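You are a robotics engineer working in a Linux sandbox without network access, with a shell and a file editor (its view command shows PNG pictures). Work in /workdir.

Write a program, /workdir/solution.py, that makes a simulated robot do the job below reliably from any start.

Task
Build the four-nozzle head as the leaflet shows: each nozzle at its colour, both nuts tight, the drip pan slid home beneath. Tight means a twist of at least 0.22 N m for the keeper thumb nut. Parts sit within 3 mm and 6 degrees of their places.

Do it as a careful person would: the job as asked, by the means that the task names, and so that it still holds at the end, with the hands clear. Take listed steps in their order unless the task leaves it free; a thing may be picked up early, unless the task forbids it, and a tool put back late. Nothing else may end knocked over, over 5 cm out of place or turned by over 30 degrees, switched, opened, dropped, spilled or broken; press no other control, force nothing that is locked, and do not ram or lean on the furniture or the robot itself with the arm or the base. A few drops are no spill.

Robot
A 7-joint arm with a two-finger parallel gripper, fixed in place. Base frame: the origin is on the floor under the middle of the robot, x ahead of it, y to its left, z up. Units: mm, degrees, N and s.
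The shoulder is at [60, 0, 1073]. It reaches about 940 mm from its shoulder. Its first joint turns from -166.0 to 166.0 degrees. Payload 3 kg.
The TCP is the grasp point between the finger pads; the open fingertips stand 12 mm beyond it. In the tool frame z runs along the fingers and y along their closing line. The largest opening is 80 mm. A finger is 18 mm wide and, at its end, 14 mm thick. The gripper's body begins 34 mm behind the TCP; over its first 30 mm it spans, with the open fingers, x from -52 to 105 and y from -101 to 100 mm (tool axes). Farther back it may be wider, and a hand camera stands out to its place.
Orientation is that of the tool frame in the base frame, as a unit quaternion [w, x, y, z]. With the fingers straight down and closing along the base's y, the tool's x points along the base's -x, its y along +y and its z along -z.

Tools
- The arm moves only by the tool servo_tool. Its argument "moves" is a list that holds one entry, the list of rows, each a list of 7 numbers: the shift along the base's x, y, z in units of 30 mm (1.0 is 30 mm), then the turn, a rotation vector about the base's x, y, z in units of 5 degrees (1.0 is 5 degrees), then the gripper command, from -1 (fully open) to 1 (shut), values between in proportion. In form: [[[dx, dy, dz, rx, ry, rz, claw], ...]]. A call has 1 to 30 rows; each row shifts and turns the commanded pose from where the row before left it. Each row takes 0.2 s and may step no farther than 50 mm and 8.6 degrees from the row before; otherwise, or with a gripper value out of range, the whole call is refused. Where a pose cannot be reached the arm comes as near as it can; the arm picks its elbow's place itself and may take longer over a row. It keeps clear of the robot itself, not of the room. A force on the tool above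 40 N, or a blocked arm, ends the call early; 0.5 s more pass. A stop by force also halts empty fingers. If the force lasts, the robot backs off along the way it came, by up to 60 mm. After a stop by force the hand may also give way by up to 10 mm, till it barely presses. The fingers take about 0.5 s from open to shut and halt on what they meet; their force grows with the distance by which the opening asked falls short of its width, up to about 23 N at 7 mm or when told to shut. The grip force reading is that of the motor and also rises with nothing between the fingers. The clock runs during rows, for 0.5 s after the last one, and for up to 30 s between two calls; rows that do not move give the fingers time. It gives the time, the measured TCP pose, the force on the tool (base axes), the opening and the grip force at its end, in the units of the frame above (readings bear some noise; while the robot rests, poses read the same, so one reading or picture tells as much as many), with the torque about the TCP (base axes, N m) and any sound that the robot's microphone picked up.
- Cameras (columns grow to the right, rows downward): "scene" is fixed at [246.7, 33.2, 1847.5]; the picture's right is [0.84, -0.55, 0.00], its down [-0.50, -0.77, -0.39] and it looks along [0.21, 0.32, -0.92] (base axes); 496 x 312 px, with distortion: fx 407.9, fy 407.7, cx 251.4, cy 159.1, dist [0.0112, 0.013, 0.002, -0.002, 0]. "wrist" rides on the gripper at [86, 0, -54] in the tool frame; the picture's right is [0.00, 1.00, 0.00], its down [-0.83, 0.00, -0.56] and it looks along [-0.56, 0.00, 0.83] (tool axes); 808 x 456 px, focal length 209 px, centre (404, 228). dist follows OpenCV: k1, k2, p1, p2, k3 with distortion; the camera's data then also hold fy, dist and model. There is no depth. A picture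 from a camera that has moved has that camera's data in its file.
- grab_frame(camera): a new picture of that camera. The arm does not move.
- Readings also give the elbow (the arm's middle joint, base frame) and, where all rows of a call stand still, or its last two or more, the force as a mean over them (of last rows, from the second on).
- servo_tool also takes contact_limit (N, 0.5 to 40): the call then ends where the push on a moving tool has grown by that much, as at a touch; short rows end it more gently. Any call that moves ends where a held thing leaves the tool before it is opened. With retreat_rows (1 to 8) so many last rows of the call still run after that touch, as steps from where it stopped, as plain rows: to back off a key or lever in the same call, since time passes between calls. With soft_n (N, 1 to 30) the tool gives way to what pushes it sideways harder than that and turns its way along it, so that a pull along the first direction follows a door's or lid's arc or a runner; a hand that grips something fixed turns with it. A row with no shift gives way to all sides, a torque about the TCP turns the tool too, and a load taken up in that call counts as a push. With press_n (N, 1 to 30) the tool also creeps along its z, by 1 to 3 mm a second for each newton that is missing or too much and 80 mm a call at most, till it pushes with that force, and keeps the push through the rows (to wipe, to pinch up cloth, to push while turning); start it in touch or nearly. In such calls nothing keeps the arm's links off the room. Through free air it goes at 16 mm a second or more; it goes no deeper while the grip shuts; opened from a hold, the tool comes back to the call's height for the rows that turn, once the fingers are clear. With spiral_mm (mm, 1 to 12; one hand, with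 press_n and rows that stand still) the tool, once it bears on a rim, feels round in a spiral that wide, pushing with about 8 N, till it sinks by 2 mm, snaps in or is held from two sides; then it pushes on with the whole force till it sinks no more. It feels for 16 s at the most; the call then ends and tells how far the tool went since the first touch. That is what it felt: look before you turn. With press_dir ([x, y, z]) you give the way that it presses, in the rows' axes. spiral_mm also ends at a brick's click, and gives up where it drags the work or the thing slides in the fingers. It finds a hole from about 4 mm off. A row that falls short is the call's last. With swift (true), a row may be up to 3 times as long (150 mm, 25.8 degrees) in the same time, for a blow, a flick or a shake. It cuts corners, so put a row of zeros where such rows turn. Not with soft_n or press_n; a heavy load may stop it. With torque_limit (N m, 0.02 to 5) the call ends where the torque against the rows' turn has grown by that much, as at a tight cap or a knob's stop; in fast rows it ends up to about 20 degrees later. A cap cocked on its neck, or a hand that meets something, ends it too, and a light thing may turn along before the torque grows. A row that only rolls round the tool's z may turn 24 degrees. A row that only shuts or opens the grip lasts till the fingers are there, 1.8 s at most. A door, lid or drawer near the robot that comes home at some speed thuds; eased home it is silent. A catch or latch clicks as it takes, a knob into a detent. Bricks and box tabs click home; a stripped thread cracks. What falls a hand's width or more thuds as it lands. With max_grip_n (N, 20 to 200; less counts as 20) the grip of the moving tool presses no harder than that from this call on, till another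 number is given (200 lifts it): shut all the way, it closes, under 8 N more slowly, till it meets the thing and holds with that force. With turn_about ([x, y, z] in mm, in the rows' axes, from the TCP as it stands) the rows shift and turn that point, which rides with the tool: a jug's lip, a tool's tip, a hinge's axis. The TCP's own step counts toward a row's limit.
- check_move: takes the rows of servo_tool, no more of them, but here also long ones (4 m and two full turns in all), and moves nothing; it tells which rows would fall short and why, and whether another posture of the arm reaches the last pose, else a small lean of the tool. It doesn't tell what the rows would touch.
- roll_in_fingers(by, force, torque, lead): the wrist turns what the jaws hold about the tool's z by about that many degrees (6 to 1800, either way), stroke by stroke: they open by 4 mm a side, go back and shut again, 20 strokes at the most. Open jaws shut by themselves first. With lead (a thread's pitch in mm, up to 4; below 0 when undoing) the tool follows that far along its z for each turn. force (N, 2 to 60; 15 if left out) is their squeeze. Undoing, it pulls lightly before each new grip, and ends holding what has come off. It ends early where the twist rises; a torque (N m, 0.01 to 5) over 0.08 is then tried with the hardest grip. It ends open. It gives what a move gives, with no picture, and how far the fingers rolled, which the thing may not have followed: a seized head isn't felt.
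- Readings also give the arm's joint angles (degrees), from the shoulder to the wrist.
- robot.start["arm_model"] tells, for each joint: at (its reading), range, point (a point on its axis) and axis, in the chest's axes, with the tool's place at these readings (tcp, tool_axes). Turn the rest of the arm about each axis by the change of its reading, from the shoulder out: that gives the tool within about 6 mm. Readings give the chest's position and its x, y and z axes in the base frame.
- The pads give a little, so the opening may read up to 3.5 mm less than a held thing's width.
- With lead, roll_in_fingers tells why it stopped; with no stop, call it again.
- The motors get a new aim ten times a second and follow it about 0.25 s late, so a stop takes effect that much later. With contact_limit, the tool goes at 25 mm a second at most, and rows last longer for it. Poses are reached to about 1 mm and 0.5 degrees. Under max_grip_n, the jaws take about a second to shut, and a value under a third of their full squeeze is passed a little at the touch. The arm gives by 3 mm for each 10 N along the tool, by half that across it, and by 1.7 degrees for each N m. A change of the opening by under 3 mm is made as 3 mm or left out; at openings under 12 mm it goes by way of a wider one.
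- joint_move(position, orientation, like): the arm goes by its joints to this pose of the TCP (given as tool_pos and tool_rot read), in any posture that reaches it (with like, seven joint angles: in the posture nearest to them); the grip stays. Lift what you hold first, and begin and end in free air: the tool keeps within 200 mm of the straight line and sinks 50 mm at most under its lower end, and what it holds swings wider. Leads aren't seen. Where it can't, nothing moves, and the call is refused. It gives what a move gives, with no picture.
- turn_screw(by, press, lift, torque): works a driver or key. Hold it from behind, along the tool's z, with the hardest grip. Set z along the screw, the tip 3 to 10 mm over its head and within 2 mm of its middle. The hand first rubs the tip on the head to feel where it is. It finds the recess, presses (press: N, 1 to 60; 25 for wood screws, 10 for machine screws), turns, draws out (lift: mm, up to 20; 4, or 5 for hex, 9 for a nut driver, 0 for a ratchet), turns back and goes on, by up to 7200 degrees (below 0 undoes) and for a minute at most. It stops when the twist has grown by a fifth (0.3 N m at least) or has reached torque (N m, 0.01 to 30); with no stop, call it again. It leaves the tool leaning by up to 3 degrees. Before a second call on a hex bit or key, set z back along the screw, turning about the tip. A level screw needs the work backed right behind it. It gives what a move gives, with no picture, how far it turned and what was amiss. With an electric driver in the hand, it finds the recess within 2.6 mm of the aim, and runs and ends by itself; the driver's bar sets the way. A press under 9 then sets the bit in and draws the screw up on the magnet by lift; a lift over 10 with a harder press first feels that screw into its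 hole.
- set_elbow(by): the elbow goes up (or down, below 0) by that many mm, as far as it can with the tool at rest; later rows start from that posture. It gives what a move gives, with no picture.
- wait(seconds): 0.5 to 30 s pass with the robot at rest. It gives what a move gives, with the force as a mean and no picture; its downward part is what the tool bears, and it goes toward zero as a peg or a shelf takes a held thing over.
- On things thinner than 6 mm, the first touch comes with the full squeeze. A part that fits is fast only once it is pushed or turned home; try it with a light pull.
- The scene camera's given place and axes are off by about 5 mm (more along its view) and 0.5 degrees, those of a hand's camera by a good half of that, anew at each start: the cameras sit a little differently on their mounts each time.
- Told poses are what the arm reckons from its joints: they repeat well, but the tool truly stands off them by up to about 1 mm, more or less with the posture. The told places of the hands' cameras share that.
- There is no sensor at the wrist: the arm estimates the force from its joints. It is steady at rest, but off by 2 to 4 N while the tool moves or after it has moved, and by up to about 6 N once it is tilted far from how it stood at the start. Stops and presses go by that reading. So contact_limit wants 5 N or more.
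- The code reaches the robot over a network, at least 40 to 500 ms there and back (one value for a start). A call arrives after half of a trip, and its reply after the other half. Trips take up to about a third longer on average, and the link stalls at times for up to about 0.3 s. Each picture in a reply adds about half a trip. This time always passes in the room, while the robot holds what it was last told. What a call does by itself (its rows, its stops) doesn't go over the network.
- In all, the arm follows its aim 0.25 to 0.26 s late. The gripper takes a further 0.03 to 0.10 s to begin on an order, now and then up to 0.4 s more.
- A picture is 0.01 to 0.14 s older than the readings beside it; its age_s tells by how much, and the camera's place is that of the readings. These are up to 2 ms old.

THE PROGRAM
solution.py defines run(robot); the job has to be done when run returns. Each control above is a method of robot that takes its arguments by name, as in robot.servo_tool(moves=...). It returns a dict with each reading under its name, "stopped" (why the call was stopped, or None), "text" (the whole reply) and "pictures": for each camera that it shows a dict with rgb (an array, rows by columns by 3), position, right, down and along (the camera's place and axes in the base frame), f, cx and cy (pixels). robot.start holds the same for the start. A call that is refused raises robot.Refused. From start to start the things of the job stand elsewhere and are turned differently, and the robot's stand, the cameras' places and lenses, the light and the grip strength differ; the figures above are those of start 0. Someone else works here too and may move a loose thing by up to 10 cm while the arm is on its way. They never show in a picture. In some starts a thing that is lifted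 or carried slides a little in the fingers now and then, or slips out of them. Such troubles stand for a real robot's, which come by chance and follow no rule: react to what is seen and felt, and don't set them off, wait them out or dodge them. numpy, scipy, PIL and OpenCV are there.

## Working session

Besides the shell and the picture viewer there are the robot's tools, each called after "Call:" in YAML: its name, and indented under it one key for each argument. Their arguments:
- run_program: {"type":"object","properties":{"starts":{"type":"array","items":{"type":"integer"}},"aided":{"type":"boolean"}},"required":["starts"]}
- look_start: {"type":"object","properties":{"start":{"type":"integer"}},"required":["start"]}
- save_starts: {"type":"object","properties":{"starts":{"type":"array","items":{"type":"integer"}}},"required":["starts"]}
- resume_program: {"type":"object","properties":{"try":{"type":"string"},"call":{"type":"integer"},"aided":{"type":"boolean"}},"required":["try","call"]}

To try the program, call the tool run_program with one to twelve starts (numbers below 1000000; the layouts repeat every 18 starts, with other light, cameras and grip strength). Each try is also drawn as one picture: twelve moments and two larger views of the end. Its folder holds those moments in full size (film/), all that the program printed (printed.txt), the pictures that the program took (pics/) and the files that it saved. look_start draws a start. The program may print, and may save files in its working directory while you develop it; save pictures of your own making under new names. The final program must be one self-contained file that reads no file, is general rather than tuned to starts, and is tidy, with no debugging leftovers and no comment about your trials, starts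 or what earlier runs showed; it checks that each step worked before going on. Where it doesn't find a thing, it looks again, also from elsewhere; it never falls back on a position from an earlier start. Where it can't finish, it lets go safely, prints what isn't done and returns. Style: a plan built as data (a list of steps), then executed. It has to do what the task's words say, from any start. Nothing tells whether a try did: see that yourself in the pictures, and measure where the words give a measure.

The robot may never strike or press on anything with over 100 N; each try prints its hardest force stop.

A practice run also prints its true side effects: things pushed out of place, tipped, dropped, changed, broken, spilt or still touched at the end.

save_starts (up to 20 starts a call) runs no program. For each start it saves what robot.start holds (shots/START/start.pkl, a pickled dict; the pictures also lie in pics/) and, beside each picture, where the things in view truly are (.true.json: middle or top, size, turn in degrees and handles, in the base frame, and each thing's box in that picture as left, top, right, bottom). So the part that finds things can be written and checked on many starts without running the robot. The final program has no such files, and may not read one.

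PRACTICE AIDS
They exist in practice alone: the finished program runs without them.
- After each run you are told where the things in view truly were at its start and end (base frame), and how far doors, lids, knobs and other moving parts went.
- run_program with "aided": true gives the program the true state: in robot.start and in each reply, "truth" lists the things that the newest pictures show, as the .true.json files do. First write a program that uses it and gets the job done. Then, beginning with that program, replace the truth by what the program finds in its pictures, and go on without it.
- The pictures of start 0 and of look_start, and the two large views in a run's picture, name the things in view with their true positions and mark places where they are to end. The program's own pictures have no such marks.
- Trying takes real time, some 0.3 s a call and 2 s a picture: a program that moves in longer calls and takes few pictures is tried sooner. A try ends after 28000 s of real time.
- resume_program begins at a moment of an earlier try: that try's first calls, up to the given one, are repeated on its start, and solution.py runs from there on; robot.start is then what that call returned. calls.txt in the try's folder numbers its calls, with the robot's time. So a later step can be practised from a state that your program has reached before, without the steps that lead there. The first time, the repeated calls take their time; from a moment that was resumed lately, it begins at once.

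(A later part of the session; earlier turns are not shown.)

```bash
cd /workdir; cat src/e_plan.py src/f_job.py
```

```text
# ---------------------------------------------------------------- choosing grasps and ways

# point: where the pads meet the part. floor: the height on it that the fingertips keep above while
# it is built in. tilts: the fingers' leans that suit building it in.
Grip = namedtuple("Grip", "point width floor tilts")
GRIPS = {PAN: Grip((0, -42, 14), 12, 4, (8, 16)), BUSH: Grip((0, 0, 20), 34, 15.5, (-16, 16)),
         SPACER: Grip((0, 0, 10), 22, 2, (-16, 16)), KEEPER: Grip((0, 0, 7), 36, 3.5, (-3, 3)),
         NUT: Grip((0, 0, 24), 33, 12, (-2, 2)),
         **{nozzle: Grip((0, 0, 43), 19, 31, (-50, 40)) for nozzle in NOZZLES.values()}}
TILTS = (0, 8, -8, 15, -15, 22, -22, 28, -28, 34, -34, -40, -45, -50)
HEADINGS = np.arange(0, 360, 15)
HOVER, SLACK = 42.0, 16.0
Carry = namedtuple("Carry", "grasp goal heading")


def lean_of(T, heading):
    """How far the top of a pose's z axis leans towards the heading."""
    return bearing((T[2, 2], T[:3, 2] @ towards(heading)))


def centred(in_hand, shape):
    """A part's pose in the hand once the pads have closed on it, which squares it up between them."""
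    T = in_hand.copy()
    if not isinstance(shape, Turned):
        across = T[:3, 0 if shape is PAN else 1]
        square = Rotation.align_vectors([(0, np.sign(across[1]), 0)], [across])[0].as_matrix()
    else:
        square = Rotation.align_vectors([T[:3, 2] * (1, 0, 1)], [T[:3, 2]])[0].as_matrix()
    T = pose(rotation=square) @ T
    T[1, 3] = 0.0
    return T


def release_for(in_hand, goal, heading):
    """The stance at this heading that puts the held part's origin and axis where the goal has them."""
    s = stance(goal[:3, 3], heading, wrapped(bearing(-in_hand[[2, 0], 2]) - lean_of(goal, heading)))
    return moved(s, goal[:3, 3] - (tool(s) @ in_hand)[:3, 3])


def heading_for(in_hand, goal):
    """The heading that turns a held bar or pan as the goal has it."""
    return bearing(goal[:3, :3] @ in_hand[1, :3]) - 90


def tip_room(s):
    """The height of the fingertips' lowest corner."""
    return s[2] - FINGERTIP * np.cos(np.radians(s[4])) - 9 * abs(np.sin(np.radians(s[4])))


def headings_at(part):
    """The headings from which the fingers can close on a part as it lies."""
    if not isinstance(part.shape, Turned):
        first = bearing(part.T[:3, 1 if part.shape is PAN else 0])
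    elif abs(part.T[2, 2]) < 0.97:
        first = bearing(part.T[:3, 2])
    else:
        return HEADINGS + bearing(part.middle - SHOULDER)
    return [first, first + 180]


class Planner:
    """Chooses stances and ways that keep clear of the bench's things and of the arm's limits."""

    def __init__(self, bench):
        self.bench = bench

    def worth(self, s, opening, rise, target, but=()):
        """How good a stance is to go down to from so far above, with the target in sight."""
        room = min(wrist_of(moved(s, h * UP))[1] for h in (0, rise))
        gaps = []
        for h in np.r_[0:rise:14, rise]:
            gaps.append(self.bench.clearance(moved(s, h * UP), opening, but))
            if gaps[-1] < 1:
                return -np.inf
        eye = (tool(moved(s, 20 * UP)) @ CAMERA)[:3, 3]
        near = [thing for thing in self.bench.things if apart(thing.middle, target) < 12 or thing in but]
        hidden = any(block.hides(target[None], eye, 2)[0] for block in self.bench.blocks(*near)
                     if block.distance(target) > 8)
        turned = abs(s[3] - bearing(s[:3] - SHOULDER))
        return min(*gaps[1:], 9) + 4 * min(room, 1) - turned / 50 - abs(s[4]) / 8 - 8 * hidden

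    def carry(self, part, places, rise, final, alongs=(0,)):
        """The best grasp of a part for one of the places, each a goal pose and a heading or None.

        final says that it is to be built in there; alongs are the places along a bar to try.
        """
        grip, best, best_worth = GRIPS[part.shape], None, -np.inf
        opening = grip.width + SLACK
        for along, tilt in itertools.product(alongs, TILTS):
            point, picks = apply(part.T, np.add(grip.point, (along, 0, 0))), []
            for heading in headings_at(part):
                s = stance(point, heading, tilt)
                in_hand = inverse(tool(s)) @ part.T
                ends = [(release_for(in_hand, goal, heading_for(in_hand, goal) if h is None else h), goal)
                        for goal, h in places]
                low, high = grip.tilts if final else (-52, 40)
                ends = [(end, goal) for end, goal in ends if low - 0.5 <= end[4] <= high + 0.5]
                if ends:
                    end, goal = ends[0]
                    floors = (apply(part.T, part.shape.skin)[:, 2].min() + 2,
                              goal[2, 3] + grip.floor if final else TABLE + 2)
                    back = max(0, *((f - tip_room(e)) / np.cos(np.radians(e[4])) for f, e in zip(floors, (s, end))))
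                    s = moved(s, -back * tool(s)[:3, 2])
                    if back < 11:
                        picks.append((self.worth(s, opening, HOVER, point) - abs(along) / 10, s, ends))
            for worth, s, ends in sorted(picks, key=lambda pick: -pick[0])[:2]:
                in_hand = inverse(tool(s)) @ part.T
                for rank, (end, goal) in enumerate(ends):
                    if worth + 13 - rank / 8 <= best_worth or worth == -np.inf:
                        break
                    end = release_for(in_hand, goal, end[3])
                    total = worth - rank / 8 + self.worth(moved(end, 4 * UP), grip.width + 10, rise, goal[:3, 3] + 5 * UP, [part])
                    if total > best_worth:
                        best, best_worth = Carry(s, goal, end[3]), total
            if best_worth > 22 - abs(tilt) / 3 - abs(along) / 5:
                break
        note("carry", part.shape.name, final, best_worth, best and best.grasp, best and best.heading)
        return best

    def resting_places(self, part):
        """Lists of places on the table from which a part is easier to build in, the best list first."""
        shape = part.shape
        room = 130 if shape in (PAN, KEEPER) else 100 if shape in NOZZLES.values() else 55
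        spots = [(*spot[:2], bearing(spot - SHOULDER)) for spot in self.bench.free_spots(part.middle, room, part)]
        if isinstance(shape, Turned):
            lean = angle(part.T[:3, 2], UP)
            lying = min(set(shape.leans()) - {0, 180}, key=lambda resting: abs(resting - lean))
            leans = [lying] if shape in NOZZLES.values() else [0, 14] + [97] * (lean > 110) + [lying] * (lean > 30)
            lists = [[(flat(x, y, azimuth + turned + side) @ shape.resting(lean), azimuth + turned)
                      for x, y, azimuth in spots for turned in (0, 180, 45, -45, 90, -90, 135)
                      for side in ((0, 180) if lean else (0,))] for lean in leans]
        else:
            turns = (-90, -60, -120, -30, 0, -150, 30) if shape is PAN else range(0, 360, 30)
            lists = [[(flat(x, y, azimuth + turned), None) for x, y, azimuth in spots for turned in turns]]
        return [[(goal, heading) for goal, heading in places if self.bench.gap(shape, goal, [part]) > 18
                 and self.bench.from_edge(apply(goal, shape.skin)).min() > 10] for places in lists]

    def drag(self, part):
        """A grasp near the end of a bar, and the place nearer the robot to draw it to over the table."""
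        inward = bearing(SHOULDER - part.middle)
        shifts = [distance * towards(inward + turned) for distance in (170, 120, 70) for turned in range(-60, 61, 15)]
        for shift in sorted(shifts, key=lambda shift: apart(part.middle + shift, SHOULDER)):
            shares = np.linspace(0.2, 1, 8)
            if all(self.bench.gap(part.shape, shifted(part.T, share * shift), [part]) > 10 for share in shares):
                carry = self.carry(part, [(shifted(part.T, shift), None)], HOVER, False, (60, -60, 120, -120, 145, -145))
                if carry and all(self.bench.clearance(moved(carry.grasp, share * shift), 40, [part]) > 1 for share in shares):
                    return carry
        return None

    def clear(self, path, opening, part, in_hand):
        """Whether the hand and what it holds can follow the path; the ends may be tighter."""
        stances = [s for a, b in itertools.pairwise(path) for s in between(a, b, 18, 9)]
        for s in stances[len(stances) // 2:] + stances[:len(stances) // 2]:
            out = min(apart(s, end) + 2 * np.abs(s[3:] - end[3:]).sum() for end in (path[0], path[-1]))
            margin = min(0.5 + out / 3, 12)
            if self.bench.clearance(s, opening, [part]) < margin:
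                return False
            if part and out > 1:
                T = tool(s) @ in_hand
                if min(self.bench.gap(part.shape, T, [part]), apply(T, part.shape.skin)[:, 2].min() - TABLE) < margin:
                    return False
        return True

    def way(self, start, end, opening, part=None, in_hand=None):
        """The lowest clear way between two stances: up or down, across, and up or down again."""
        middle = (start + end) / 2
        middle[:2] = (SHOULDER + 560 * towards(bearing(middle[:3] - SHOULDER)))[:2]
        via_start, via_end = np.r_[middle[:3], start[3:]], np.r_[middle[:3], end[3:]]
        for z in np.r_[min(start[2], end[2]):1240:20]:
            for across in ([start, end], [start, np.r_[middle[:4], 0], end], [start, via_start, via_end, end]):
                path = [start, *(np.r_[s[:2], z, s[3:]] for s in across), end]
                if self.clear(path, opening, part, in_hand):
                    return path[1:]
        raise Trouble("there is no clear way for the hand")


# ---------------------------------------------------------------- finding and handling the parts

OVERVIEW = 1100.0
MARK = (-15.0, -22.0, 103.5)
MARK_TINTS = {"red": (-0.9, 0.0), "yellow": (-0.15, 1.0), "green": (0.8, 0.45), "blue": (0.6, -0.8)}


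def around(radius, azimuth, z):
    """A point at this distance and bearing from the shoulder."""
    return (SHOULDER + radius * towards(azimuth)) * (1, 1, 0) + z * UP


class Hands:
    """Finds, fetches and sets down the parts."""

    def __init__(self, robot):
        self.arm, self.bench = Arm(robot), Bench()
        self.planner = Planner(self.bench)
        self.part, self.in_hand = None, None

    @property
    def frame(self):
        return self.bench.all(FRAME)[0]

    @property
    def facing(self):
        return bearing(self.frame.T[:3, 1])

    def travel(self, s):
        arm = self.arm
        arm.move(*self.planner.way(arm.stance, s, arm.opening, self.part, self.in_hand))
        arm.reckon()

    def views_from(self, stances):
        """A picture from each stance, or from as little above it as leaves the hand clear."""
        views = []
        for s in stances:
            free = [t for t in (moved(s, h * UP) for h in range(0, 140, 20)) if self.bench.clearance(t, 80) > 15]
            if free:
                self.arm.claw = 80.0
                self.travel(free[0])
                views.append(self.arm.look())
        return views

    def overviews(self):
        """Stances from which the bench is seen from above to both sides of the frame."""
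        azimuth = bearing(self.frame.middle - SHOULDER)
        radius = min(apart(self.frame.middle, SHOULDER) + 40, 670)
        return [stance(around(radius, azimuth + side * 8, OVERVIEW - 10), azimuth + side * 70, -15) for side in (-1, 1)]

    def about(self, point, height):
        """Stances from which a place on the bench is seen from three sides."""
        azimuth = bearing(point - SHOULDER)
        middle = around(np.clip(apart(point, SHOULDER), 390, 720), azimuth, TABLE + height)
        return [stance(middle - 30 * towards(azimuth + turned), azimuth + turned, -8) for turned in (-75, 15, 105)]

    def facing_frame(self, places):
        return [stance(apply(self.frame.T, at), self.facing + turned, tilt) for at, turned, tilt in places]

    def survey(self):
        """Finds everything on the bench, and how the hand camera sits on its mount."""
        arm, bench = self.arm, self.bench
        scene = arm.scene()
        mat = scene.on_level(np.argwhere(scene.colours["mat"])[::7, ::-1], TABLE) - SHOULDER
        middle = bearing(unit(mat[np.hypot(mat[:, 0], mat[:, 1]) < 850]).sum(0))
        arm.move(np.r_[arm.stance[:2], OVERVIEW, arm.stance[3:]])
        bench.things, views = [], []
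        for offsets in ((18, -18), (-55, 55)):
            if not bench.things:
                views += self.views_from(stance(around(450, middle + a, OVERVIEW), middle + a, -8) for a in offsets)
                bench.outline(views)
                bench.take_stock(views, [FRAME])
        if not bench.things:
            raise Trouble("the frame is not in sight")
        views += self.views_from(self.overviews())
        bench.things = []
        bench.take_stock(views, [shape for shape in STOCK if shape not in NOZZLES.values()])
        for nozzle in NOZZLES.values():
            bench.find_in_caddy(nozzle, views)
        if FRAME in bench.missing():
            raise Trouble("the frame is not in sight")
        frame = self.frame
        close = self.views_from(self.facing_frame((
            ((60, 0, 200), 70, -10), ((0, 20, 250), 0, -25), ((-60, 0, 200), -70, -10), ((0, 10, 180), 0, 0))))
        result = fit(FRAME, frame.T, views + close, (10, 10, 1, 0, 0, 5), bench.blocks(frame),
                     (10, 6, 4, 3, 2, 1.5, 1.5), mount=arm.mount)
        note("frame", result.T, result.support, arm.mount[:3, 3])
        if result.support < 0.5:
            raise Trouble("the frame is not seen clearly")
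        frame.T = result.T
        bench.things = [frame]
        bench.take_stock(views)
        for t in bench.things: note(t.shape.name, t.T)
        self.restock()

    def read_marks(self):
        """The hole for each colour, from the marks on the front of the bridge."""
        for at in ((0, -75, 165), (0, -100, 175), (10, -65, 185)):
            for view in self.views_from(self.facing_frame([(at, 0, 8)])):
                tints = np.array([view.tint(apply(self.frame.T, np.add(MARK, (x, 0, 0))),
                                            apply(self.frame.T, np.add(MARK, (x + 25, 0, 0)))) for x in HOLES])
                likeness = unit(tints) @ unit(np.array(list(MARK_TINTS.values()))).T
                colours = [list(MARK_TINTS)[i] for i in likeness.argmax(1)]
                note("marks", colours, tints.ravel())
                if len(set(colours)) == len(HOLES) and np.linalg.norm(tints, axis=1).min() > 0.25:
                    return dict(zip(colours, HOLES))
        raise Trouble("the colour marks can't be read")

    def restock(self):
        """Looks for whatever is missing: where it was last, then farther and farther about."""
        bench = self.bench
        azimuth = bearing(self.frame.middle - SHOULDER)
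        rounds = [self.about(thing.middle, height) for height in (190, 300) for thing in bench.lost]
        rounds += [self.about(around(600, azimuth + turned, 0), 300) for turned in (-35, 0, 35)]
        for stances in rounds:
            if set(bench.missing()) - {LEAFLET, CADDY}:
                views = self.views_from(stances)
                bench.strike_off(views)
                bench.take_stock(views, fallen=True)

    def refit(self, part, views, spread, reaches=(8, 5, 3, 2, 1.5)):
        """Corrects a part's pose from the pictures, which have to show it there."""
        result = fit(part.shape, part.T, views, spread, self.bench.blocks(part), reaches)
        note("refit", part.shape.name, result.T, result.support, result.count, "by", result.T[:3, 3] - part.T[:3, 3])
        if result.support < SURE:
            self.bench.lose(part)
            raise Trouble(f"the {part.shape.name} is not where it was")
        part.T = result.T

    def pick(self, part, grasp):
        """Takes hold of a part, aiming the grasp anew from each closer look."""
        arm, grip, planned = self.arm, GRIPS[part.shape], part.T
        upright = isinstance(part.shape, Turned) and abs(part.T[2, 2]) > 0.97
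        spin = 0 if upright and part.shape is not NUT else 30
        arm.claw = grip.width + SLACK + 14
        self.travel(moved(grasp, HOVER * UP))
        views = [arm.look()]
        if self.bench.strike_off(views):
            raise Trouble("something on the bench has been moved")
        self.refit(part, views, (10, 10, 0.5, 0, 0, spin))
        if upright:
            grasp = moved(grasp, part.T[:3, 3] - planned[:3, 3])
        else:
            grasp = stance_of(part.T @ inverse(planned) @ tool(grasp))
        arm.claw = grip.width + SLACK
        arm.move(moved(grasp, (HOVER - 6) * UP), moved(grasp, 8 * UP), step=15)
        arm.settle(grasp)
        views.append(arm.look())
        self.refit(part, views, (2, 2, 1, 0, 0, spin / 5), (3, 2, 1.5))
        arm.grip(0)
        note("gripped", arm.opening, (inverse(views[-1].tool) @ part.T)[:3, 3], arm.T[:3, 3] - views[-1].tool[:3, 3])
        if not grip.width - 7 < arm.opening < grip.width + 3:
            self.bench.lose(part)
            raise Trouble(f"the fingers missed the {part.shape.name}")
        self.part, self.in_hand = part, centred(inverse(views[-1].tool) @ part.T, part.shape)

    def lift(self):
        """Lifts the held part out of the caddy or its seat, and over the small parts."""
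        upright = (self.arm.T @ self.in_hand)[2, 2] > 0.9
        self.arm.rise(86 if self.part.shape in NOZZLES.values() and upright else 36)

    def check_hold(self, view):
        """Measures how the part sits in the fingers. Returns how far it has slid; None if it isn't made out."""
        shape, held, heading = self.part.shape, view.tool @ self.in_hand, self.arm.stance[3]
        best = first = fit(shape, held, [view], (2, 0.5, 3, 0, 4, 0), reaches=(4, 3, 2, 1.5), heading=heading)
        if first.support < 0.65:
            for drop, pitch in itertools.product((0, 5, -5, 10), (0, -8, 8, -18, 18, -30, 30, -45, 45)):
                guess = nudged(held, np.r_[-drop * UP, pitch * view.tool[:3, 1]], view.tool[:3, 3])
                other = fit(shape, guess, [view], (4, 0.5, 4, 0, 6, 0), heading=heading)
                if other.count > 20 and other.support > max(best.support, first.support + 0.08):
                    best = other
        slide = np.abs(apply(best.T, shape.skin) - apply(held, shape.skin)).max()
        note("hold", (inverse(view.tool) @ best.T)[:3, 3], self.in_hand[:3, 3], lean_of(best.T, heading) - lean_of(held, heading), first.support, best.support, best.count, "slide", slide)
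        if best.support < SURE:
            return None
        if slide < 2 and isinstance(shape, Turned):
            best = fit(shape, held, [view], (1, 0.5, 0.1, 0, 0.3, 0), reaches=(2, 1.5), heading=heading)
        self.in_hand = centred(inverse(view.tool) @ best.T, shape)
        self.part.T = view.tool @ self.in_hand
        return slide

    def release(self):
        """Opens the fingers from the part and lifts them off it."""
        part = self.part
        self.arm.ease()
        part.T = self.arm.T @ self.in_hand
        self.arm.grip(GRIPS[part.shape].width + 10)
        self.part = None
        self.arm.rise(HOVER)
        return part

    def set_down(self, goal, heading):
        """Puts the held part on the table. Unless it was put squarely on its foot, it is then looked for."""
        self.travel(moved(release_for(self.in_hand, goal, heading), HOVER * UP))
        view = self.arm.look()
        if self.bench.strike_off([view], self.part):
            raise Trouble("something on the bench has been moved")
        slide = self.check_hold(view)
        s = release_for(self.in_hand, goal, heading)
        if abs(s[4] - self.arm.stance[4]) > 8:
            s = moved(self.arm.stance, -HOVER * UP)
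        s[2] += max(0.0, TABLE + 1 - tip_room(s))
        self.arm.move(moved(s, 20 * UP), step=15)
        self.arm.advance(s, -UP)
        part = self.release()
        if slide is None or angle(part.T[:3, 2], UP) > 5:
            self.bench.lose(part)
        else:
            part.T = flat(*part.T[:2, 3], bearing(part.T[:3, 0]))

    def shift(self, part):
        """Moves a part to a free place that is easy to reach, upright if it can. Returns whether it could."""
        alongs = (0, 20, -20) if part.shape is KEEPER else (0,)
        for places in self.planner.resting_places(part):
            if carry := self.planner.carry(part, places, HOVER, False, alongs):
                self.pick(part, carry.grasp)
                self.lift()
                self.set_down(carry.goal, carry.heading)
                return True
        if part.shape is KEEPER and (carry := self.planner.drag(part)):
            self.pick(part, carry.grasp)
            self.arm.move(moved(self.arm.stance, (carry.goal - part.T)[:3, 3] * (1, 1, 0) + UP), step=12, contact_limit=15)
            self.release()
            return True
        return False

    def fetch(self, shape, places, rise):
        """Takes a part so that it can be built in at one of the places. Returns that place.

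        One that lies out of reach or the wrong way for that is first set down in a better place.
        """
        for _ in range(5):
            self.restock()
            parts = sorted(self.bench.loose(shape), key=lambda part: apart(part.middle, self.arm.T[:3, 3]))
            if not parts:
                raise Trouble(f"no {shape.name} is in sight")
            for part in parts:
                if carry := self.planner.carry(part, places, rise, True):
                    self.pick(part, carry.grasp)
                    self.lift()
                    return carry.goal, carry.heading
            if not any(self.shift(part) for part in parts):
                self.bench.lose(parts[0])
                break
        raise Trouble(f"the {shape.name} lies where the fingers can't take it")

    def back_off(self):
        """Lifts the hand out of a tight place."""
        self.arm.ease()
        for _ in range(4):
            if self.bench.clearance(self.arm.stance, self.arm.opening, [self.part]) < 14:
                self.arm.follow(between(self.arm.stance, moved(self.arm.stance, 25 * UP), 12, 5))

    def let_go(self):
        """Sets down whatever the fingers still hold on a free spot, and backs off."""
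        part = self.part
        if part and self.arm.opening < GRIPS[part.shape].width - 9:
            self.part = None
            self.bench.lose(Thing(part.shape, self.arm.T @ self.in_hand))
            self.bench.lose(part)
        elif part:
            self.lift()
            part.T = self.arm.T @ self.in_hand
            for goal, heading in itertools.chain(*self.planner.resting_places(part)):
                heading = heading_for(self.in_hand, goal) if heading is None else heading
                s = moved(release_for(self.in_hand, goal, heading), 4 * UP)
                if abs(s[4]) < 55 and self.planner.worth(s, self.arm.opening + 10, HOVER, goal[:3, 3], [part]) > -np.inf:
                    return self.set_down(goal, heading)
            raise Trouble(f"there is no place to set the {part.shape.name} down")
        else:
            self.arm.grip(max(self.arm.claw, self.arm.opening + 10))
        self.back_off()
```

```bash
cd /workdir; cat src/g_build.py dev/harness.py dev/mk.sh dev/lg.sh dev/t1.py
```

```text
# ---------------------------------------------------------------- building the head

# seat: the part's pose on the frame. entry: how far above its seat it begins to fit.
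Step = namedtuple("Step", "title action shape seat entry")
ATTEMPTS = 8
THREAD_PITCH, TIGHT = 1.25, 0.35
PAN_ENTRY, HANDLE_END = -56.0, -64.0


class Builder(Hands):
    """Carries out the steps and checks each of them."""

    def line_up(self, seat, heading, rise):
        """Holds the part so far over its seat, measuring both from there. Returns the stance at the seat."""
        frame = self.frame.T
        for _ in range(4):
            s = release_for(self.in_hand, frame @ seat, heading)
            self.travel(moved(s, rise * UP))
            view = self.arm.look()
            slide = self.check_hold(view)
            if slide is None:
                raise Trouble(f"the {self.part.shape.name} can't be made out in the fingers")
            near = fit(FRAME, frame, [view], (2, 2, 1, 0, 0, 0.3), self.bench.blocks(self.frame), (3, 2, 1.5))
            note("near", (inverse(self.frame.T) @ near.T)[:3, 3], near.support, near.count)
            if near.support > SURE:
                frame = near.T
            s = release_for(self.in_hand, frame @ seat, heading)
            if min(self.bench.clearance(moved(s, h * UP), self.arm.opening + 6, [self.part]) for h in (2, 20, rise)) < -1:
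                break
            if slide < 3:
                return s
        raise Trouble(f"the {self.part.shape.name} has slid too far in the fingers")

    def take_for(self, step, seat):
        """Fetches the step's part, unless it is still in hand. Returns its seat and the hand's heading there."""
        goal = self.frame.T @ seat
        if isinstance(step.shape, Turned):
            places = [(goal, self.facing + turned) for turned in sorted(wrapped(HEADINGS), key=abs)]
        else:
            places = [(goal @ flat(0, 0, turned, 0), None) for turned in ((0,) if step.shape is PAN else (0, 180))]
        goal, heading = self.fetch(step.shape, places, step.entry + 12)
        return inverse(self.frame.T) @ goal, heading

    def lower_in(self, step, seat, heading, slack):
        """Lowers the held part onto its seat. Where it catches, it is felt in or lined up again."""
        arm = self.arm
        for _ in range(3):
            s = self.line_up(seat, heading, step.entry + 12)
            arm.settle(moved(s, (step.entry + 3) * UP))
            short = arm.advance(s, -UP)
            note("short", short, arm.T[:3, 3] - s[:3])
            for width in (3, 4):
                if short > slack:
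                    arm.follow([arm.stance] * 3, press_n=8, spiral_mm=width, press_dir=[0, 0, -1])
                    short = arm.T[2, 3] - s[2]
                    note("spiral", short, arm.T[:3, 3] - s[:3])
            if short <= slack:
                return
            arm.move(np.r_[arm.stance[:2], s[2] + step.entry + 12, s[3:]], step=12)
        raise Trouble(f"the {step.shape.name} does not go into its place")

    def seated(self, step, views):
        """Whether the pictures show the step's part in its place."""
        seat = self.frame.T @ step.seat
        others = self.bench.blocks(*(t for t in self.bench.all(step.shape) if apart(t.T[:3, 3], seat[:3, 3]) < 30))
        spin = 30 if step.shape is NUT else 0 if isinstance(step.shape, Turned) else 1
        result = max((fit(step.shape, seat @ flat(0, 0, turned, 0), views, (2, 2, 3, 0, 0, spin), others, (5, 3, 2, 1.5))
                      for turned in ((0, 24, 48) if step.shape is NUT else (0,))), key=lambda found: found.support)
        off = (inverse(seat) @ result.T)[:3, 3]
        note("seated", step.shape.name, off, result.support, result.count)
        return result.support > SURE and result.count > 15 and np.linalg.norm(off) < 2.5

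    def accept(self, step, part, views):
        """Books a part as built in, if the pictures, or else a second look, show it in its place."""
        self.bench.things.remove(part)
        if not self.seated(step, views) and not self.seated(step, self.look_at(step)):
            self.bench.lose(part)
            raise Trouble(f"the {step.shape.name} is not seen in its place")
        self.bench.things.append(Thing(step.shape, self.frame.T @ step.seat, loose=False))

    def look_at(self, step):
        x, y, z = step.seat[:3, 3] + step.shape.high * UP
        at, tilt = ((x, -90, 90), 0) if step.shape is PAN else ((x, -10, z + 35), 0)
        return self.views_from(self.facing_frame([(at, turned, tilt) for turned in (-25, 25)]))

    def insert(self, step):
        self.lower_in(step, *self.take_for(step, step.seat), slack=2.2)
        self.accept(step, self.release(), [self.arm.look()])

    def slide_in(self, step):
        """Sets the pan between its rails, slides it in by its handle and pushes it the last of the way."""
        arm, bench, inward = self.arm, self.bench, self.frame.T[:3, 1]
        self.restock()
        for thing in list(bench.things):
            if thing.shape in GRIPS and thing.shape is not PAN and bench.gap(APRON, self.frame.T, bench.others(thing)) < 3:
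                if not self.shift(thing):
                    raise Trouble(f"the {thing.shape.name} lies in the pan's way")
        self.lower_in(step, *self.take_for(step, pose((0, PAN_ENTRY, PLATE_TOP))), slack=2.5)
        arm.ease()
        start = moved(arm.stance, 0.3 * UP)
        travel = max(d for d in range(0, 46, 2) if d == 0 or
                     self.bench.clearance(moved(start, d * inward + 4 * UP), 24, [self.part]) > 4)
        arm.move(moved(start, travel * inward), step=5, contact_limit=15)
        pan = self.part
        pan.T = arm.T @ self.in_hand
        arm.grip(24)
        self.part = None
        end = apply(pan.T, (0, HANDLE_END, 0))
        pushing = stance(end * (1, 1, 0) + (TABLE + PLATE_TOP + 18) * UP - 10.6 * inward, self.facing, 8)
        arm.move(moved(arm.stance, -10 * inward), moved(pushing, -8 * inward), step=10)
        arm.grip(0)
        left = (apply(self.frame.T @ step.seat, (0, HANDLE_END, 0)) - end) @ inward
        short = arm.advance(moved(pushing, left * inward), inward)
        note("pan", travel, left, short)
        pan.T = shifted(pan.T, (left - short) * inward)
        arm.move(moved(arm.stance, -18 * inward), moved(arm.stance, 45 * UP - 22 * inward), step=12)
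        arm.grip(60)
        self.accept(step, pan, [arm.look()])

    def screw_on(self, step):
        """Sets a nut on its stud and rolls it down till it is tight."""
        arm = self.arm
        self.lower_in(step._replace(entry=2), *self.take_for(step, shifted(step.seat, 8 * UP)), slack=3.5)
        nut, rolled = self.part, 0.0
        nut.T, self.part = self.frame.T @ step.seat, None
        while not arm.call("roll_in_fingers", by=720, force=15, torque=TIGHT, lead=THREAD_PITCH):
            rolled += arm.reply["fingers rolled"]
            if rolled > 3600:
                break
        tight = "torque asked for" in (arm.reply["stopped"] or "")
        arm.claw = arm.opening
        arm.rise(HOVER)
        if not tight:
            self.bench.lose(nut)
            raise Trouble("the thumb nut does not get tight")
        self.accept(step, nut, [arm.look()])

    def persist(self, action, *arguments):
        """Tries an action again and again, setting things right after each trouble."""
        for attempt in range(ATTEMPTS):
            try:
                if attempt:
                    self.let_go()
                return action(*arguments)
            except Trouble as trouble:
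                print(f"Trouble: {trouble}")
                note("TROUBLE", trouble)
                last = trouble
        raise last

    def carry_out(self, step):
        """Does a step, unless a part that was let go of too early turns out to be in its place."""
        seat = self.frame.T @ step.seat
        for part in self.bench.lost:
            if part.shape is step.shape and apart(part.T[:3, 3], seat[:3, 3]) < 25 and step.shape is not NUT:
                if self.seated(step, self.look_at(step)):
                    self.bench.lost.remove(part)
                    self.bench.things.append(Thing(step.shape, seat, loose=False))
                    return
        step.action(self, step)

    def stand_clear(self):
        self.arm.claw = self.arm.claw if self.part else 80.0
        azimuth = bearing(self.arm.T[:3, 3] - SHOULDER)
        self.travel(stance(around(400, azimuth, OVERVIEW - 40), azimuth))


def make_plan(holes, colours):
    """The leaflet's steps, given the hole of each colour and the order in which to take the nozzles."""
    return [
        Step("slide the drip pan home", Builder.slide_in, PAN, pose((0, 3, PLATE_TOP)), 16),
        *(Step(f"seat guide bush {i}", Builder.insert, BUSH, pose((x, 0, 96)), 14) for i, x in enumerate(HOLES, 1)),
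        *(Step(f"put the {colour} nozzle in at its mark", Builder.insert, NOZZLES[colour], pose((holes[colour], 0, 120)), 72)
          for colour in colours),
        *(Step(f"put spacer {i} on its stud", Builder.insert, SPACER, pose((x, 0, BRIDGE_TOP)), 35)
          for i, x in enumerate(STUDS, 1)),
        Step("lay the keeper bar over the nozzles", Builder.insert, KEEPER, pose((0, 0, 125)), 51),
        *(Step(f"screw thumb nut {i} tight", Builder.screw_on, NUT, pose((x, 0, 135)), 10) for i, x in enumerate(STUDS, 1)),
    ]


def run(robot):
    builder, steps = Builder(robot), None
    try:
        builder.persist(builder.survey)
        holes = builder.persist(builder.read_marks)
        reach = {thing.shape: apart(thing.middle, SHOULDER) for thing in builder.bench.things}
        steps = make_plan(holes, sorted(holes, key=lambda colour: reach.get(NOZZLES[colour], np.inf)))
        while steps:
            note("STEP", steps[0].title); checkpoint(builder, holes, steps)
            builder.persist(builder.carry_out, steps[0])
            print(f"Done: {steps.pop(0).title}")
    except Trouble as trouble:
        print(f"Stopped: {trouble}")
        print("Not done:", "; ".join(step.title for step in steps) if steps else "the whole job")
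    for action in (builder.let_go, builder.stand_clear):
        try:
            action()
        except Trouble as trouble:
            print(f"Trouble in clearing away: {trouble}")


# ================================================================ development harness
import pickle, time
np.set_printoptions(suppress=True, precision=2, linewidth=170)
LOG = open("log.txt", "w"); T0 = time.process_time()
def note(*items):
    def show(x):
        if isinstance(x, np.ndarray) and x.shape == (4, 4):
            return f"{x[:3,3].round(2)} yaw {bearing(x[:3,0]):.2f} lean {angle(x[:3,2],UP):.2f}"
        if isinstance(x, (float, np.floating)): return f"{x:.2f}"
        return str(x)
    print(*map(show, items), file=LOG, flush=True)
class Spy:
    def __init__(self, robot):
        self.robot, self.start, self.Refused, self.n, self.pics, self.opening = robot, robot.start, robot.Refused, 0, 0, robot.start["opening"]
        self.truth = None
    def __getattr__(self, name):
        def call(**kw):
            self.n += 1
            try:
                r = getattr(self.robot, name)(**kw)
            except self.robot.Refused as e:
                note(f"  #{self.n} {name} REFUSED", e); raise
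            self.truth = r.get("truth", self.truth)
            if name == "grab_frame":
                pic = r["pictures"][kw["camera"]]
                pickle.dump((kw["camera"], pic, self.opening, r.get("truth")), open(f"v{self.n:03d}.pkl", "wb"))
                note(f"  #{self.n} picture", kw["camera"])
            elif name != "check_move":
                self.opening = r["opening"]
                known = ('t','tool_pos','tool_rot','force','wrist_torque','opening','grip_force','joint angles','elbow','chest position','chest axes',"joints allow a turn about the tool's z of",'truth')
                extra = [l for l in r["text"].split("\n") if l.split(":")[0] not in known and not l.startswith("mean f")]
                opts = {k: v for k, v in kw.items() if k != "moves"}
                note(f"  #{self.n}", name if name != "servo_tool" else f"{len(kw['moves'][0])}r", opts or "", "t", r["t"], r["tool_pos"], "F", r["force"], "o", r["opening"], r["grip_force"], "j", np.round(r["joint angles"]).astype(int)[[2,3,4,5,6]], *extra)
            return r
        return call
def checkpoint(H, holes, steps):
    n = H.arm.robot.n
    note("  checkpoint", n, "cpu", time.process_time() - T0)
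    pack = lambda things: [(t.shape.name, t.T, t.loose) for t in things]
    pickle.dump((pack(H.bench.things), H.arm.mount, H.bench.grid, H.bench.inland, n, holes, [s.title for s in steps], pack(H.bench.lost)), open(f'state{n:03d}.pkl', 'wb'))
def load_state(H, path):
    th, mount, H.bench.grid, H.bench.inland, n, holes, titles, lost = pickle.load(open('/workdir/runs/' + path + '.pkl', 'rb'))
    names = {s.name: s for s in STOCK}
    H.bench.things = [Thing(names[k], T, l) for k, T, l in th]; H.arm.mount = mount; H.arm.claw = H.arm.opening
    H.bench.lost = [Thing(names[k], T, l) for k, T, l in lost]
    plan = {s.title: s for s in make_plan(holes, list(holes))}
    return holes, [plan[t] for t in titles]
_print = print
def print(*a, **k):
    if "file" in k or not str(a[0]).startswith(("Done", "Not done")): _print(*a, **k)
_run = run
def run(robot):
    _run(Spy(robot))
def resume(robot, path, count=99):
    H = Builder(Spy(robot)); holes, steps = load_state(H, path)
    for step in steps[:count]:
        note("STEP", step.title); checkpoint(H, holes, steps[steps.index(step):] if False else [s for s in steps[[t.title for t in steps].index(step.title):]])
        H.persist(H.carry_out, step); print("Done:", step.title)
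# mk.sh [state [count]]: builds the development program
cd /workdir; cat src/*.py dev/harness.py > solution.py
if [ -n "$1" ]; then printf 'def run(robot):\n    resume(robot, "%s", %s)\n' "$1" "${2:-99}" >> solution.py; fi
python -m pyflakes solution.py 2>/dev/null; python -m py_compile solution.py
# lg.sh run from to : compact log between two patterns, without robot calls
awk "/$2/,/${3:-NEVER}/" runs/$1/log.txt | grep -v -E "^  #|^advance|^found" | sed 's/  */ /g; s/\[ /[/g; s/ \]/]/g; s/lean 0.00//' | cut -c1-${4:-130}
import pickle,json,time,glob,os
MODS=sorted(glob.glob('/workdir/src/*.py'))
exec(''.join(open(m).read() for m in MODS))
np.set_printoptions(suppress=True,precision=2,linewidth=170)
PAL=dict(mat=(60,110,60),grey=(200,200,200),black=(120,0,120),orange=(0,128,255),red=(0,0,255),yellow=(0,255,255),green=(0,255,0),blue=(255,0,0))
def classes(v):
    im=np.zeros(v.size+(3,),np.uint8)
    for k,c in PAL.items(): im[v.colours[k]]=c
    im[~v.open]//=3
    return im
def overlay(v,things,sc=1,blocks=()):
    im=cv2.resize(np.clip(v.image[:,:,::-1]*1.3,0,255).astype(np.uint8),None,fx=sc,fy=sc,interpolation=cv2.INTER_CUBIC)
    for t in things:
        X,n=v.edges_of(t.shape,t.T,blocks)
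        for u,w in (v.project(X)+.5)*sc-.5: cv2.circle(im,(int(round(u)),int(round(w))),1 if sc>2.5 else 0,(0,0,255),-1)
    return im
def crop(v,things,at,half=60,sc=4,blocks=()):
    im=overlay(v,things,sc,blocks); u,w=((v.project(at)+.5)*sc).astype(int); h=half*sc
    im=cv2.copyMakeBorder(im,h,h,h,h,0); u=np.clip(u,0,v.size[1]*sc); w=np.clip(w,0,v.size[0]*sc)
    im=im[w:w+2*h,u:u+2*h]
    return np.ascontiguousarray(im[::-1,::-1] if v.on_hand else im)
def sheet(ims,cols,name='a'):
    ims=list(ims); H=max(i.shape[0] for i in ims); W=max(i.shape[1] for i in ims)
    ims=[cv2.copyMakeBorder(np.ascontiguousarray(i),0,H-i.shape[0],0,W-i.shape[1],0) for i in ims]
    while len(ims)%cols: ims.append(ims[0]*0)
    cv2.imwrite(f'/workdir/tmp/{name}.png',np.vstack([np.hstack(ims[i:i+cols]) for i in range(0,len(ims),cols)]))
def truth(i):
    d={}
    for f in sorted(glob.glob(f'/workdir/shots/{i%18}/pics/*.true.json')):
        j=json.load(open(f))
        for t in (j if isinstance(j,list) else j['things']): d[(t['name'],tuple(t['centre']))]=t
    return list(d.values())
def ov(i):
    return [View(p,o if c=='wrist' else None) for c,p,o in pickle.load(open(f'/workdir/runs/010_start{i}/ov.pkl','rb'))]
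def desc(T): return f"{T[:3,3].round(2)} yaw {bearing(T[:3,0]):.2f} lean {angle(T[:3,2],UP):.2f}"
def state(run):
    th,mount,grid,inland,n=pickle.load(open(f'/workdir/runs/{run}/state.pkl','rb'))[:5]
    names={s.name:s for s in STOCK}; b=Bench(); b.grid,b.inland=grid,inland
    b.things=[Thing(names[k],T,l) for k,T,l in th]
    return b,mount
def pic(run,n,mount=np.eye(4)):
    c,p,o,tr=pickle.load(open(f'/workdir/runs/{run}/v{n:03d}.pkl','rb'))
    v=View(p,o if c=='wrist' else None,mount); v.truth=tr; return v
def note(*a): pass
def state(run,n=None):
    fs=sorted(glob.glob(f'/workdir/runs/{run}/state*.pkl'))
    f=fs[0] if n is None else [x for x in fs if int(x[-7:-4])<=n][-1]
    th,mount,grid,inland=pickle.load(open(f,'rb'))[:4]
    names={s.name:s for s in STOCK}; b=Bench(); b.grid,b.inland=grid,inland
    b.things=[Thing(names[k],T,l) for k,T,l in th]
    return b,mount
def marked(v,shape,T,blocks=(),half=60,sc=4,at=None):
    """overlay with matched edge points green, unmatched red"""
    im=cv2.resize(np.clip(v.image[:,:,::-1]*1.3,0,255).astype(np.uint8),None,fx=sc,fy=sc,interpolation=cv2.INTER_CUBIC)
    X,n=v.edges_of(shape,T,blocks); e=v.match(X,n,1.5)
    for (u,w),x in zip((v.project(X)+.5)*sc-.5,e): cv2.circle(im,(int(round(u)),int(round(w))),1,(0,255,0) if abs(x)<0.7 else (0,0,255),-1)
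    u,w=((v.project(apply(T,shape.middle) if at is None else at)+.5)*sc).astype(int); h=half*sc
    im=cv2.copyMakeBorder(im,h,h,h,h,0); u=np.clip(u,0,v.size[1]*sc); w=np.clip(w,0,v.size[0]*sc)
    return np.ascontiguousarray(im[w:w+2*h,u:u+2*h][::-1,::-1])
```

View /workdir/start0/pics/000_scene.png

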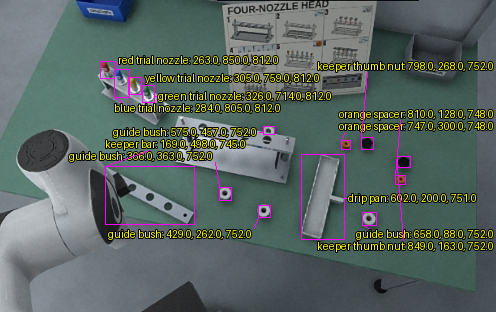

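```bash
cd /workdir; ls runs | tail -15; ls runs/021_start7 | head -30; grep -n "STEP screw" runs/021_start7/log.txt; awk '/STEP screw thumb nut 1/,/NEVER/' runs/021_start7/log.txt | cut -c1-260 | head -90
```

```text
020_start15
020_start2
020_start3
020_start6
020_start7
021_start10
021_start11
021_start12
021_start13
021_start15
021_start4
021_start5
021_start7
021_start8
021_start9
calls.txt
film
film.png
log.txt
pics
printed.txt
solution.py
state020.pkl
state060.pkl
state079.pkl
state098.pkl
state116.pkl
state134.pkl
state152.pkl
state169.pkl
state187.pkl
state206.pkl
state223.pkl
state241.pkl
state270.pkl
state522.pkl
v001.pkl
v004.pkl
v006.pkl
v008.pkl
v010.pkl
v012.pkl
v014.pkl
v016.pkl
v018.pkl
520:STEP screw thumb nut 1 tight
901:STEP screw thumb nut 2 tight
STEP screw thumb nut 1 tight
  checkpoint 270 cpu 32.66
carry thumb nut True -inf None None
carry thumb nut True 25.08 [ 695.02 -387.52  763.97  -31.39    0.  ] -0.03
  #271 22r  t 354.90 [695.8, -386.8, 805.5] F [0.0, -0.5, -0.8] o 62.80 0.00 j [-37  72  39  58 -18]
  #272 picture wrist
refit thumb nut [ 694.38 -386.81  739.89] yaw 0.56 lean 0.00 0.66 62 by [-0.64  0.71 -0.08]
  #273 3r  t 356.30 [694.8, -386.6, 772.0] F [-1.7, 0.9, -0.7] o 48.80 0.10 j [-35  71  39  56 -18]
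  #274 1r  t 357.10 [695.0, -386.4, 762.9] F [-1.3, 1.3, -0.2] o 48.80 0.00 j [-35  70  39  55 -18]
  #275 1r  t 357.90 [695.1, -386.5, 764.3] F [-1.4, 0.8, -0.1] o 48.80 0.10 j [-35  71  39  55 -18]
  #276 picture wrist
refit thumb nut [ 694.85 -387.01  739.12] yaw 1.17 lean 0.00 0.68 128 by [ 0.47 -0.2  -0.77]
  #277 1r  t 359.60 [695.0, -386.5, 763.8] F [-1.5, 0.9, 0.0] o 32.80 36.70 j [-35  70  39  55 -18]
gripped 32.80 [-0.25 -0.33 25.35] [ 0.24  0.08 -0.67]
  #278 2r  t 360.60 [694.8, -386.4, 800.3] F [-0.3, 0.8, -0.1] o 32.80 36.90 j [-36  73  38  57 -18]
  #279 18r  t 365.20 [659.9, 195.5, 922.2] F [-1.5, -1.6, -0.2] o 32.50 35.50 j [-35 108  21  50   4]
  #280 picture wrist
hold [-0.54  0.02 30.27] [-0.25  0.   25.35] 2.62 0.49 0.60 62 slide 5.68
near [-0.13 -0.1  -0.04] 0.86 133
  #281 3r  t 367.10 [658.0, 195.8, 926.8] F [-0.5, -0.4, -2.2] o 32.50 35.60 j [-37 110  22  46   4]
  #282 picture wrist
hold [-1.29  0.03 30.58] [-0.54  0.   30.27] -1.13 0.64 0.64 61 slide 0.77
near [ 0.03 -0.14  0.07] 0.81 134
  #283 2r  t 368.80 [657.8, 196.1, 917.9] F [0.3, 0.7, -2.6] o 32.50 36.00 j [-37 110  22  46   4]
  #284 1r  t 369.60 [657.2, 195.3, 917.8] F [-0.3, 0.3, -2.3] o 32.50 35.50 j [-37 111  22  46   4]
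  #285 1r {'contact_limit': 12} t 370.40 [657.2, 195.2, 913.7] F [0.2, -0.1, -0.7] o 32.50 35.40 j [-36 111  23  45   4]
  #286 1r  t 371.20 [658.1, 195.0, 912.0] F [-1.5, -0.5, 6.3] o 32.80 36.70 j [-36 111  23  45   4]
advance 0.50 -0.04 -0.34 7.00
short -0.54 [ 0.65 -0.22 -0.54]
  #287 roll_in_fingers {'by': 720, 'force': 15, 'torque': 0.35, 'lead': 1.25} t 393.70 [653.3, 196.4, 919.3] F [-0.4, 0.1, -0.1] o 0.00 0.00 j [-18 112   9  44 -57] fingers rolled: 110.0 strokes: 2 stopped: the grip shut on nothing
  #288 3r  t 394.90 [653.3, 195.7, 961.5] F [-1.4, 0.1, -1.5] o 0.00 0.00 j [-18 109   8  51 -57]
TROUBLE the thumb nut does not get tight
  #289 1r  t 395.90 [653.5, 195.6, 961.5] F [-1.2, -0.1, -1.4] o 10.00 0.10 j [-17 109   9  52 -58]
  #290 1r  t 396.70 [653.5, 195.6, 961.5] F [-1.5, -0.1, -1.4] o 10.00 0.00 j [-17 109   9  52 -58]
  #291 19r  t 401.10 [643.4, 220.5, 930.2] F [-0.7, 1.0, -0.8] o 80.00 0.00 j [-34 107  28  55  58]
  #292 picture wrist
  #293 14r  t 404.80 [634.6, 178.6, 950.1] F [1.0, 0.4, -1.7] o 80.00 0.20 j [-25 107   8  60 -21]
  #294 picture wrist
  #295 15r  t 408.50 [677.1, 169.7, 950.1] F [-1.6, -0.8, -1.4] o 80.00 0.00 j [ -14  107   -3   48 -104]
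  #296 picture wrist
fallen thumb nut 0.26 [755.97  30.87 756.67] yaw -32.10 lean 91.00 0.11 107 [0.37 0.36 0.37 0.44 0.41 0.41 0.4  0.34]
fallen thumb nut 0.21 [683.76 458.76 746.96] yaw 60.53 lean 58.00 0.07 27 [0.   0.   0.   0.07 0.06 0.03 0.04 0.07]
fallen thumb nut 0.17 [ 520.79 -165.29  740.  ] yaw 0.00 lean 0.00 0.00 24 [0. 0. 0. 0. 0. 0. 0. 0.]
  #297 27r  t 418.30 [643.0, 220.0, 1040.3] F [-0.5, -0.3, 0.0] o 80.00 0.10 j [-37 102  20  66  64]
  #298 picture wrist
  #299 14r  t 421.90 [634.3, 178.1, 1039.9] F [-1.5, 0.3, -0.2] o 80.00 0.10 j [-28 102   6  71 -20]
  #300 picture wrist
  #301 15r  t 425.60 [676.1, 168.7, 1040.2] F [-3.1, -0.9, 0.5] o 80.00 0.00 j [ -20  102   -2   60 -105]
  #302 picture wrist
fallen thumb nut 0.26 [ 801.1  -297.23  746.93] yaw -0.58 lean 58.00 0.09 33 [0.06 0.03 0.08 0.09 0.   0.02 0.02 0.02]
fallen thumb nut 0.26 [ 805.43 -279.9   740.06] yaw 51.47 lean 0.00 0.62 114 [0.59 0.6  0.62 0.53 0.37 0.3  0.31 0.36]
fallen thumb nut 0.23 [708.79 534.71 740.  ] yaw 0.00 lean 0.00 0.00 19 [0. 0. 0. 0. 0. 0. 0. 0.]
  #303 30r  t 436.10 [591.9, -245.8, 1040.4] F [-0.2, -0.9, 0.2] o 80.00 0.00 j [-57 109  24  68  50]
  #304 3r  t 437.30 [586.5, -274.3, 1040.3] F [-0.7, 0.0, -0.2] o 80.00 0.00 j [-59 108  26  66  60]
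  #305 picture wrist
  #306 15r  t 441.10 [550.1, -292.3, 1039.7] F [-1.0, 1.2, -0.4] o 80.00 0.10 j [-49 109   9  70 -22]
  #307 picture wrist
  #308 14r  t 444.60 [571.4, -330.0, 1040.4] F [0.4, -1.3, 0.7] o 80.00 0.10 j [ -37  110    0   57 -108]
  #309 picture wrist
fallen thumb nut 0.32 [ 805.88 -281.26  739.85] yaw -3.08 lean 0.00 0.68 115 [0.68 0.5  0.56 0.55 0.61 0.49 0.5  0.47]
fallen thumb nut 0.22 [ 716.4  -609.36  740.12] yaw 22.61 lean 0.00 0.25 32 [0.11 0.33 0.   0.   0.02 0.17 0.18 0.  ]
fallen thumb nut 0.16 [845.38 -91.94 756.49] yaw 77.95 lean 91.00 0.28 39 [0.43 0.28 0.38 0.28 0.12 0.34 0.05 0.09]
  #310 22r  t 453.50 [647.1, 80.7, 1040.1] F [-0.3, 1.8, -1.1] o 80.00 0.10 j [-38 109  17  64  66]
  #311 picture wrist
  #312 14r  t 457.10 [629.4, 41.4, 1039.6] F [0.5, -1.3, 2.5] o 80.00 0.00 j [-29 109   4  69 -18]
  #313 picture wrist
  #314 14r  t 460.70 [667.7, 24.8, 1040.0] F [-1.7, 0.0, 0.3] o 80.00 0.10 j [ -20  110   -5   57 -104]
  #315 picture wrist
fallen thumb nut 0.41 [729.47 337.02 763.95] yaw -178.92 lean 180.00 0.17 129 [0.34 0.31 0.3  0.31 0.26 0.31 0.32 0.21]
fallen thumb nut 0.35 [659.   339.32 756.53] yaw -14.29 lean 91.00 0.13 111 [0.35 0.35 0.38 0.43 0.41 0.43 0.35 0.39]
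fallen thumb nut 0.33 [653.89 354.34 746.87] yaw 121.84 lean 58.00 0.16 143 [0.39 0.38 0.39 0.34 0.37 0.38 0.38 0.4 ]
  #316 22r  t 469.80 [495.9, 403.9, 1039.4] F [-0.1, 0.7, -0.4] o 80.00 0.10 j [-15 109  12  63  69]
  #317 picture wrist
  #318 14r  t 473.40 [503.2, 361.9, 1039.9] F [-0.7, 0.3, 1.1] o 80.00 0.00 j [ -8 109  -1  69 -15]
  #319 picture wrist
  #320 15r  t 477.20 [544.5, 369.4, 1039.5] F [-0.6, -0.5, -0.6] o 80.00 0.00 j [  -5  110   -8   58 -102]
  #321 picture wrist
fallen thumb nut 0.35 [822.49 133.91 746.86] yaw -151.55 lean 58.00 0.25 126 [0.49 0.53 0.48 0.57 0.4  0.42 0.58 0.43]
fallen thumb nut 0.24 [817.88 124.37 756.74] yaw -21.87 lean 91.00 0.15 110 [0.49 0.48 0.47 0.47 0.51 0.47 0.48 0.43]
fallen thumb nut 0.24 [852.79 414.71 740.  ] yaw 0.00 lean 0.00 0.00 22 [0. 0. 0. 0. 0. 0. 0. 0.]
carry thumb nut True -inf None None
carry thumb nut False 22.87 [ 805.99 -281.15  764.    -20.65    8.  ] -21.82
  #322 30r  t 489.40 [806.6, -278.7, 805.3] F [-1.4, 1.0, 0.3] o 63.00 0.10 j [-31  61  36  52 -14]
  #323 picture wrist
refit thumb nut [ 805.7  -280.03  739.99] yaw -11.04 lean 0.00 0.59 58 by [-0.28  1.12 -0.01]
  #324 3r  t 490.80 [805.8, -279.9, 772.0] F [-1.3, 0.3, 0.6] o 49.00 0.00 j [-30  59  36  50 -14]
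  #325 1r  t 492.30 [806.0, -279.4, 764.3] F [-2.3, 0.7, -0.4] o 49.00 0.00 j [-30  58  36  50 -14]
  #326 1r  t 493.10 [805.5, -280.2, 764.2] F [-2.1, 1.0, 0.1] o 49.00 0.00 j [-30  58  36  50 -14]
  #327 picture wrist
refit thumb nut [ 806.16 -280.35  739.14] yaw -9.87 lean 0.00 0.69 122 by [ 0.46 -0.32 -0.85]
```

```bash
cd /workdir; grep -n -i -E "stopped|TROUBLE" runs/021_start7/log.txt | cut -c1-260; cat runs/021_start7/printed.txt | tail -20
```

```text
513:  #266 3r {'press_n': 8, 'spiral_mm': 3, 'press_dir': [0, 0, -1]} t 345.60 [659.6, 51.3, 879.6] F [-1.0, -1.2, -2.0] o 35.80 36.80 j [-20 116  17  42 -98] the tool went since the first touch: [0.5, 0.7, -2.5] stopped in row 3: it sank and bears again, or i
549:  #287 roll_in_fingers {'by': 720, 'force': 15, 'torque': 0.35, 'lead': 1.25} t 393.70 [653.3, 196.4, 919.3] F [-0.4, 0.1, -0.1] o 0.00 0.00 j [-18 112   9  44 -57] fingers rolled: 110.0 strokes: 2 stopped: the grip shut on nothing
551:TROUBLE the thumb nut does not get tight
684:  #379 16r  t 602.70 [659.1, 197.1, 928.8] F [-2.5, -0.6, -0.1] o 32.80 37.10 j [-35 108  20  50   5] stops so far: 1, the hardest at 40 N stopped in row 16: the force on the tool passed its limit at 40 N (the readings are from after the stop); the command
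685:TROUBLE the arm was stopped: stopped in row 16: the force on the tool passed its limit at 40 N (the readings are from after the stop); the commanded pose is now the measured one
687:  #381 20r  t 605.30 [658.2, 196.9, 928.9] F [0.5, 1.1, 0.7] o 32.80 37.10 j [-34 108  19  51   4] stops so far: 2, the hardest at 40 N stopped in row 3: the force on the tool passed its limit at 40 N (the readings are from after the stop); the commanded p
688:TROUBLE the arm was stopped: stopped in row 3: the force on the tool passed its limit at 40 N (the readings are from after the stop); the commanded pose is now the measured one
706:  #394 30r  t 624.10 [570.5, 246.7, 864.9] F [1.3, -2.3, -0.6] o 79.80 0.00 j [-18 122   7  39 -54] stops so far: 3, the hardest at 47 N stopped in row 13: the force on the tool passed its limit at 47 N (the readings are from after the stop); the commanded
707:TROUBLE the arm was stopped: stopped in row 13: the force on the tool passed its limit at 47 N (the readings are from after the stop); the commanded pose is now the measured one
809:TROUBLE the thumb nut does not go into its place
897:  #520 roll_in_fingers {'by': 720, 'force': 15, 'torque': 0.35, 'lead': 1.25} t 1123.50 [660.1, 195.0, 900.0] F [0.6, -0.9, -1.6] o 51.00 0.10 j [ -7 110   3  44  39] stops so far: 3, the hardest at 47 N fingers rolled: 11.0 strokes: 2 stopped: the twist a
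948:TROUBLE no thumb nut is in sight
973:TROUBLE the thumb nut lies where the fingers can't take it
1020:TROUBLE no thumb nut is in sight
1067:TROUBLE no thumb nut is in sight
1114:TROUBLE no thumb nut is in sight
1163:TROUBLE no thumb nut is in sight
1210:TROUBLE no thumb nut is in sight
1258:TROUBLE no thumb nut is in sight
Trouble: the thumb nut does not get tight
Trouble: the arm was stopped: stopped in row 16: the force on the tool passed its limit at 40 N (the readings are from after the stop); the commanded pose is now the measured one
Trouble: the arm was stopped: stopped in row 3: the force on the tool passed its limit at 40 N (the readings are from after the stop); the commanded pose is now the measured one
Trouble: the arm was stopped: stopped in row 13: the force on the tool passed its limit at 47 N (the readings are from after the stop); the commanded pose is now the measured one
Trouble: the thumb nut does not go into its place
Trouble: no thumb nut is in sight
Trouble: the thumb nut lies where the fingers can't take it
Trouble: no thumb nut is in sight
Trouble: no thumb nut is in sight
Trouble: no thumb nut is in sight
Trouble: no thumb nut is in sight
Trouble: no thumb nut is in sight
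Trouble: no thumb nut is in sight
Stopped: no thumb nut is in sight
```

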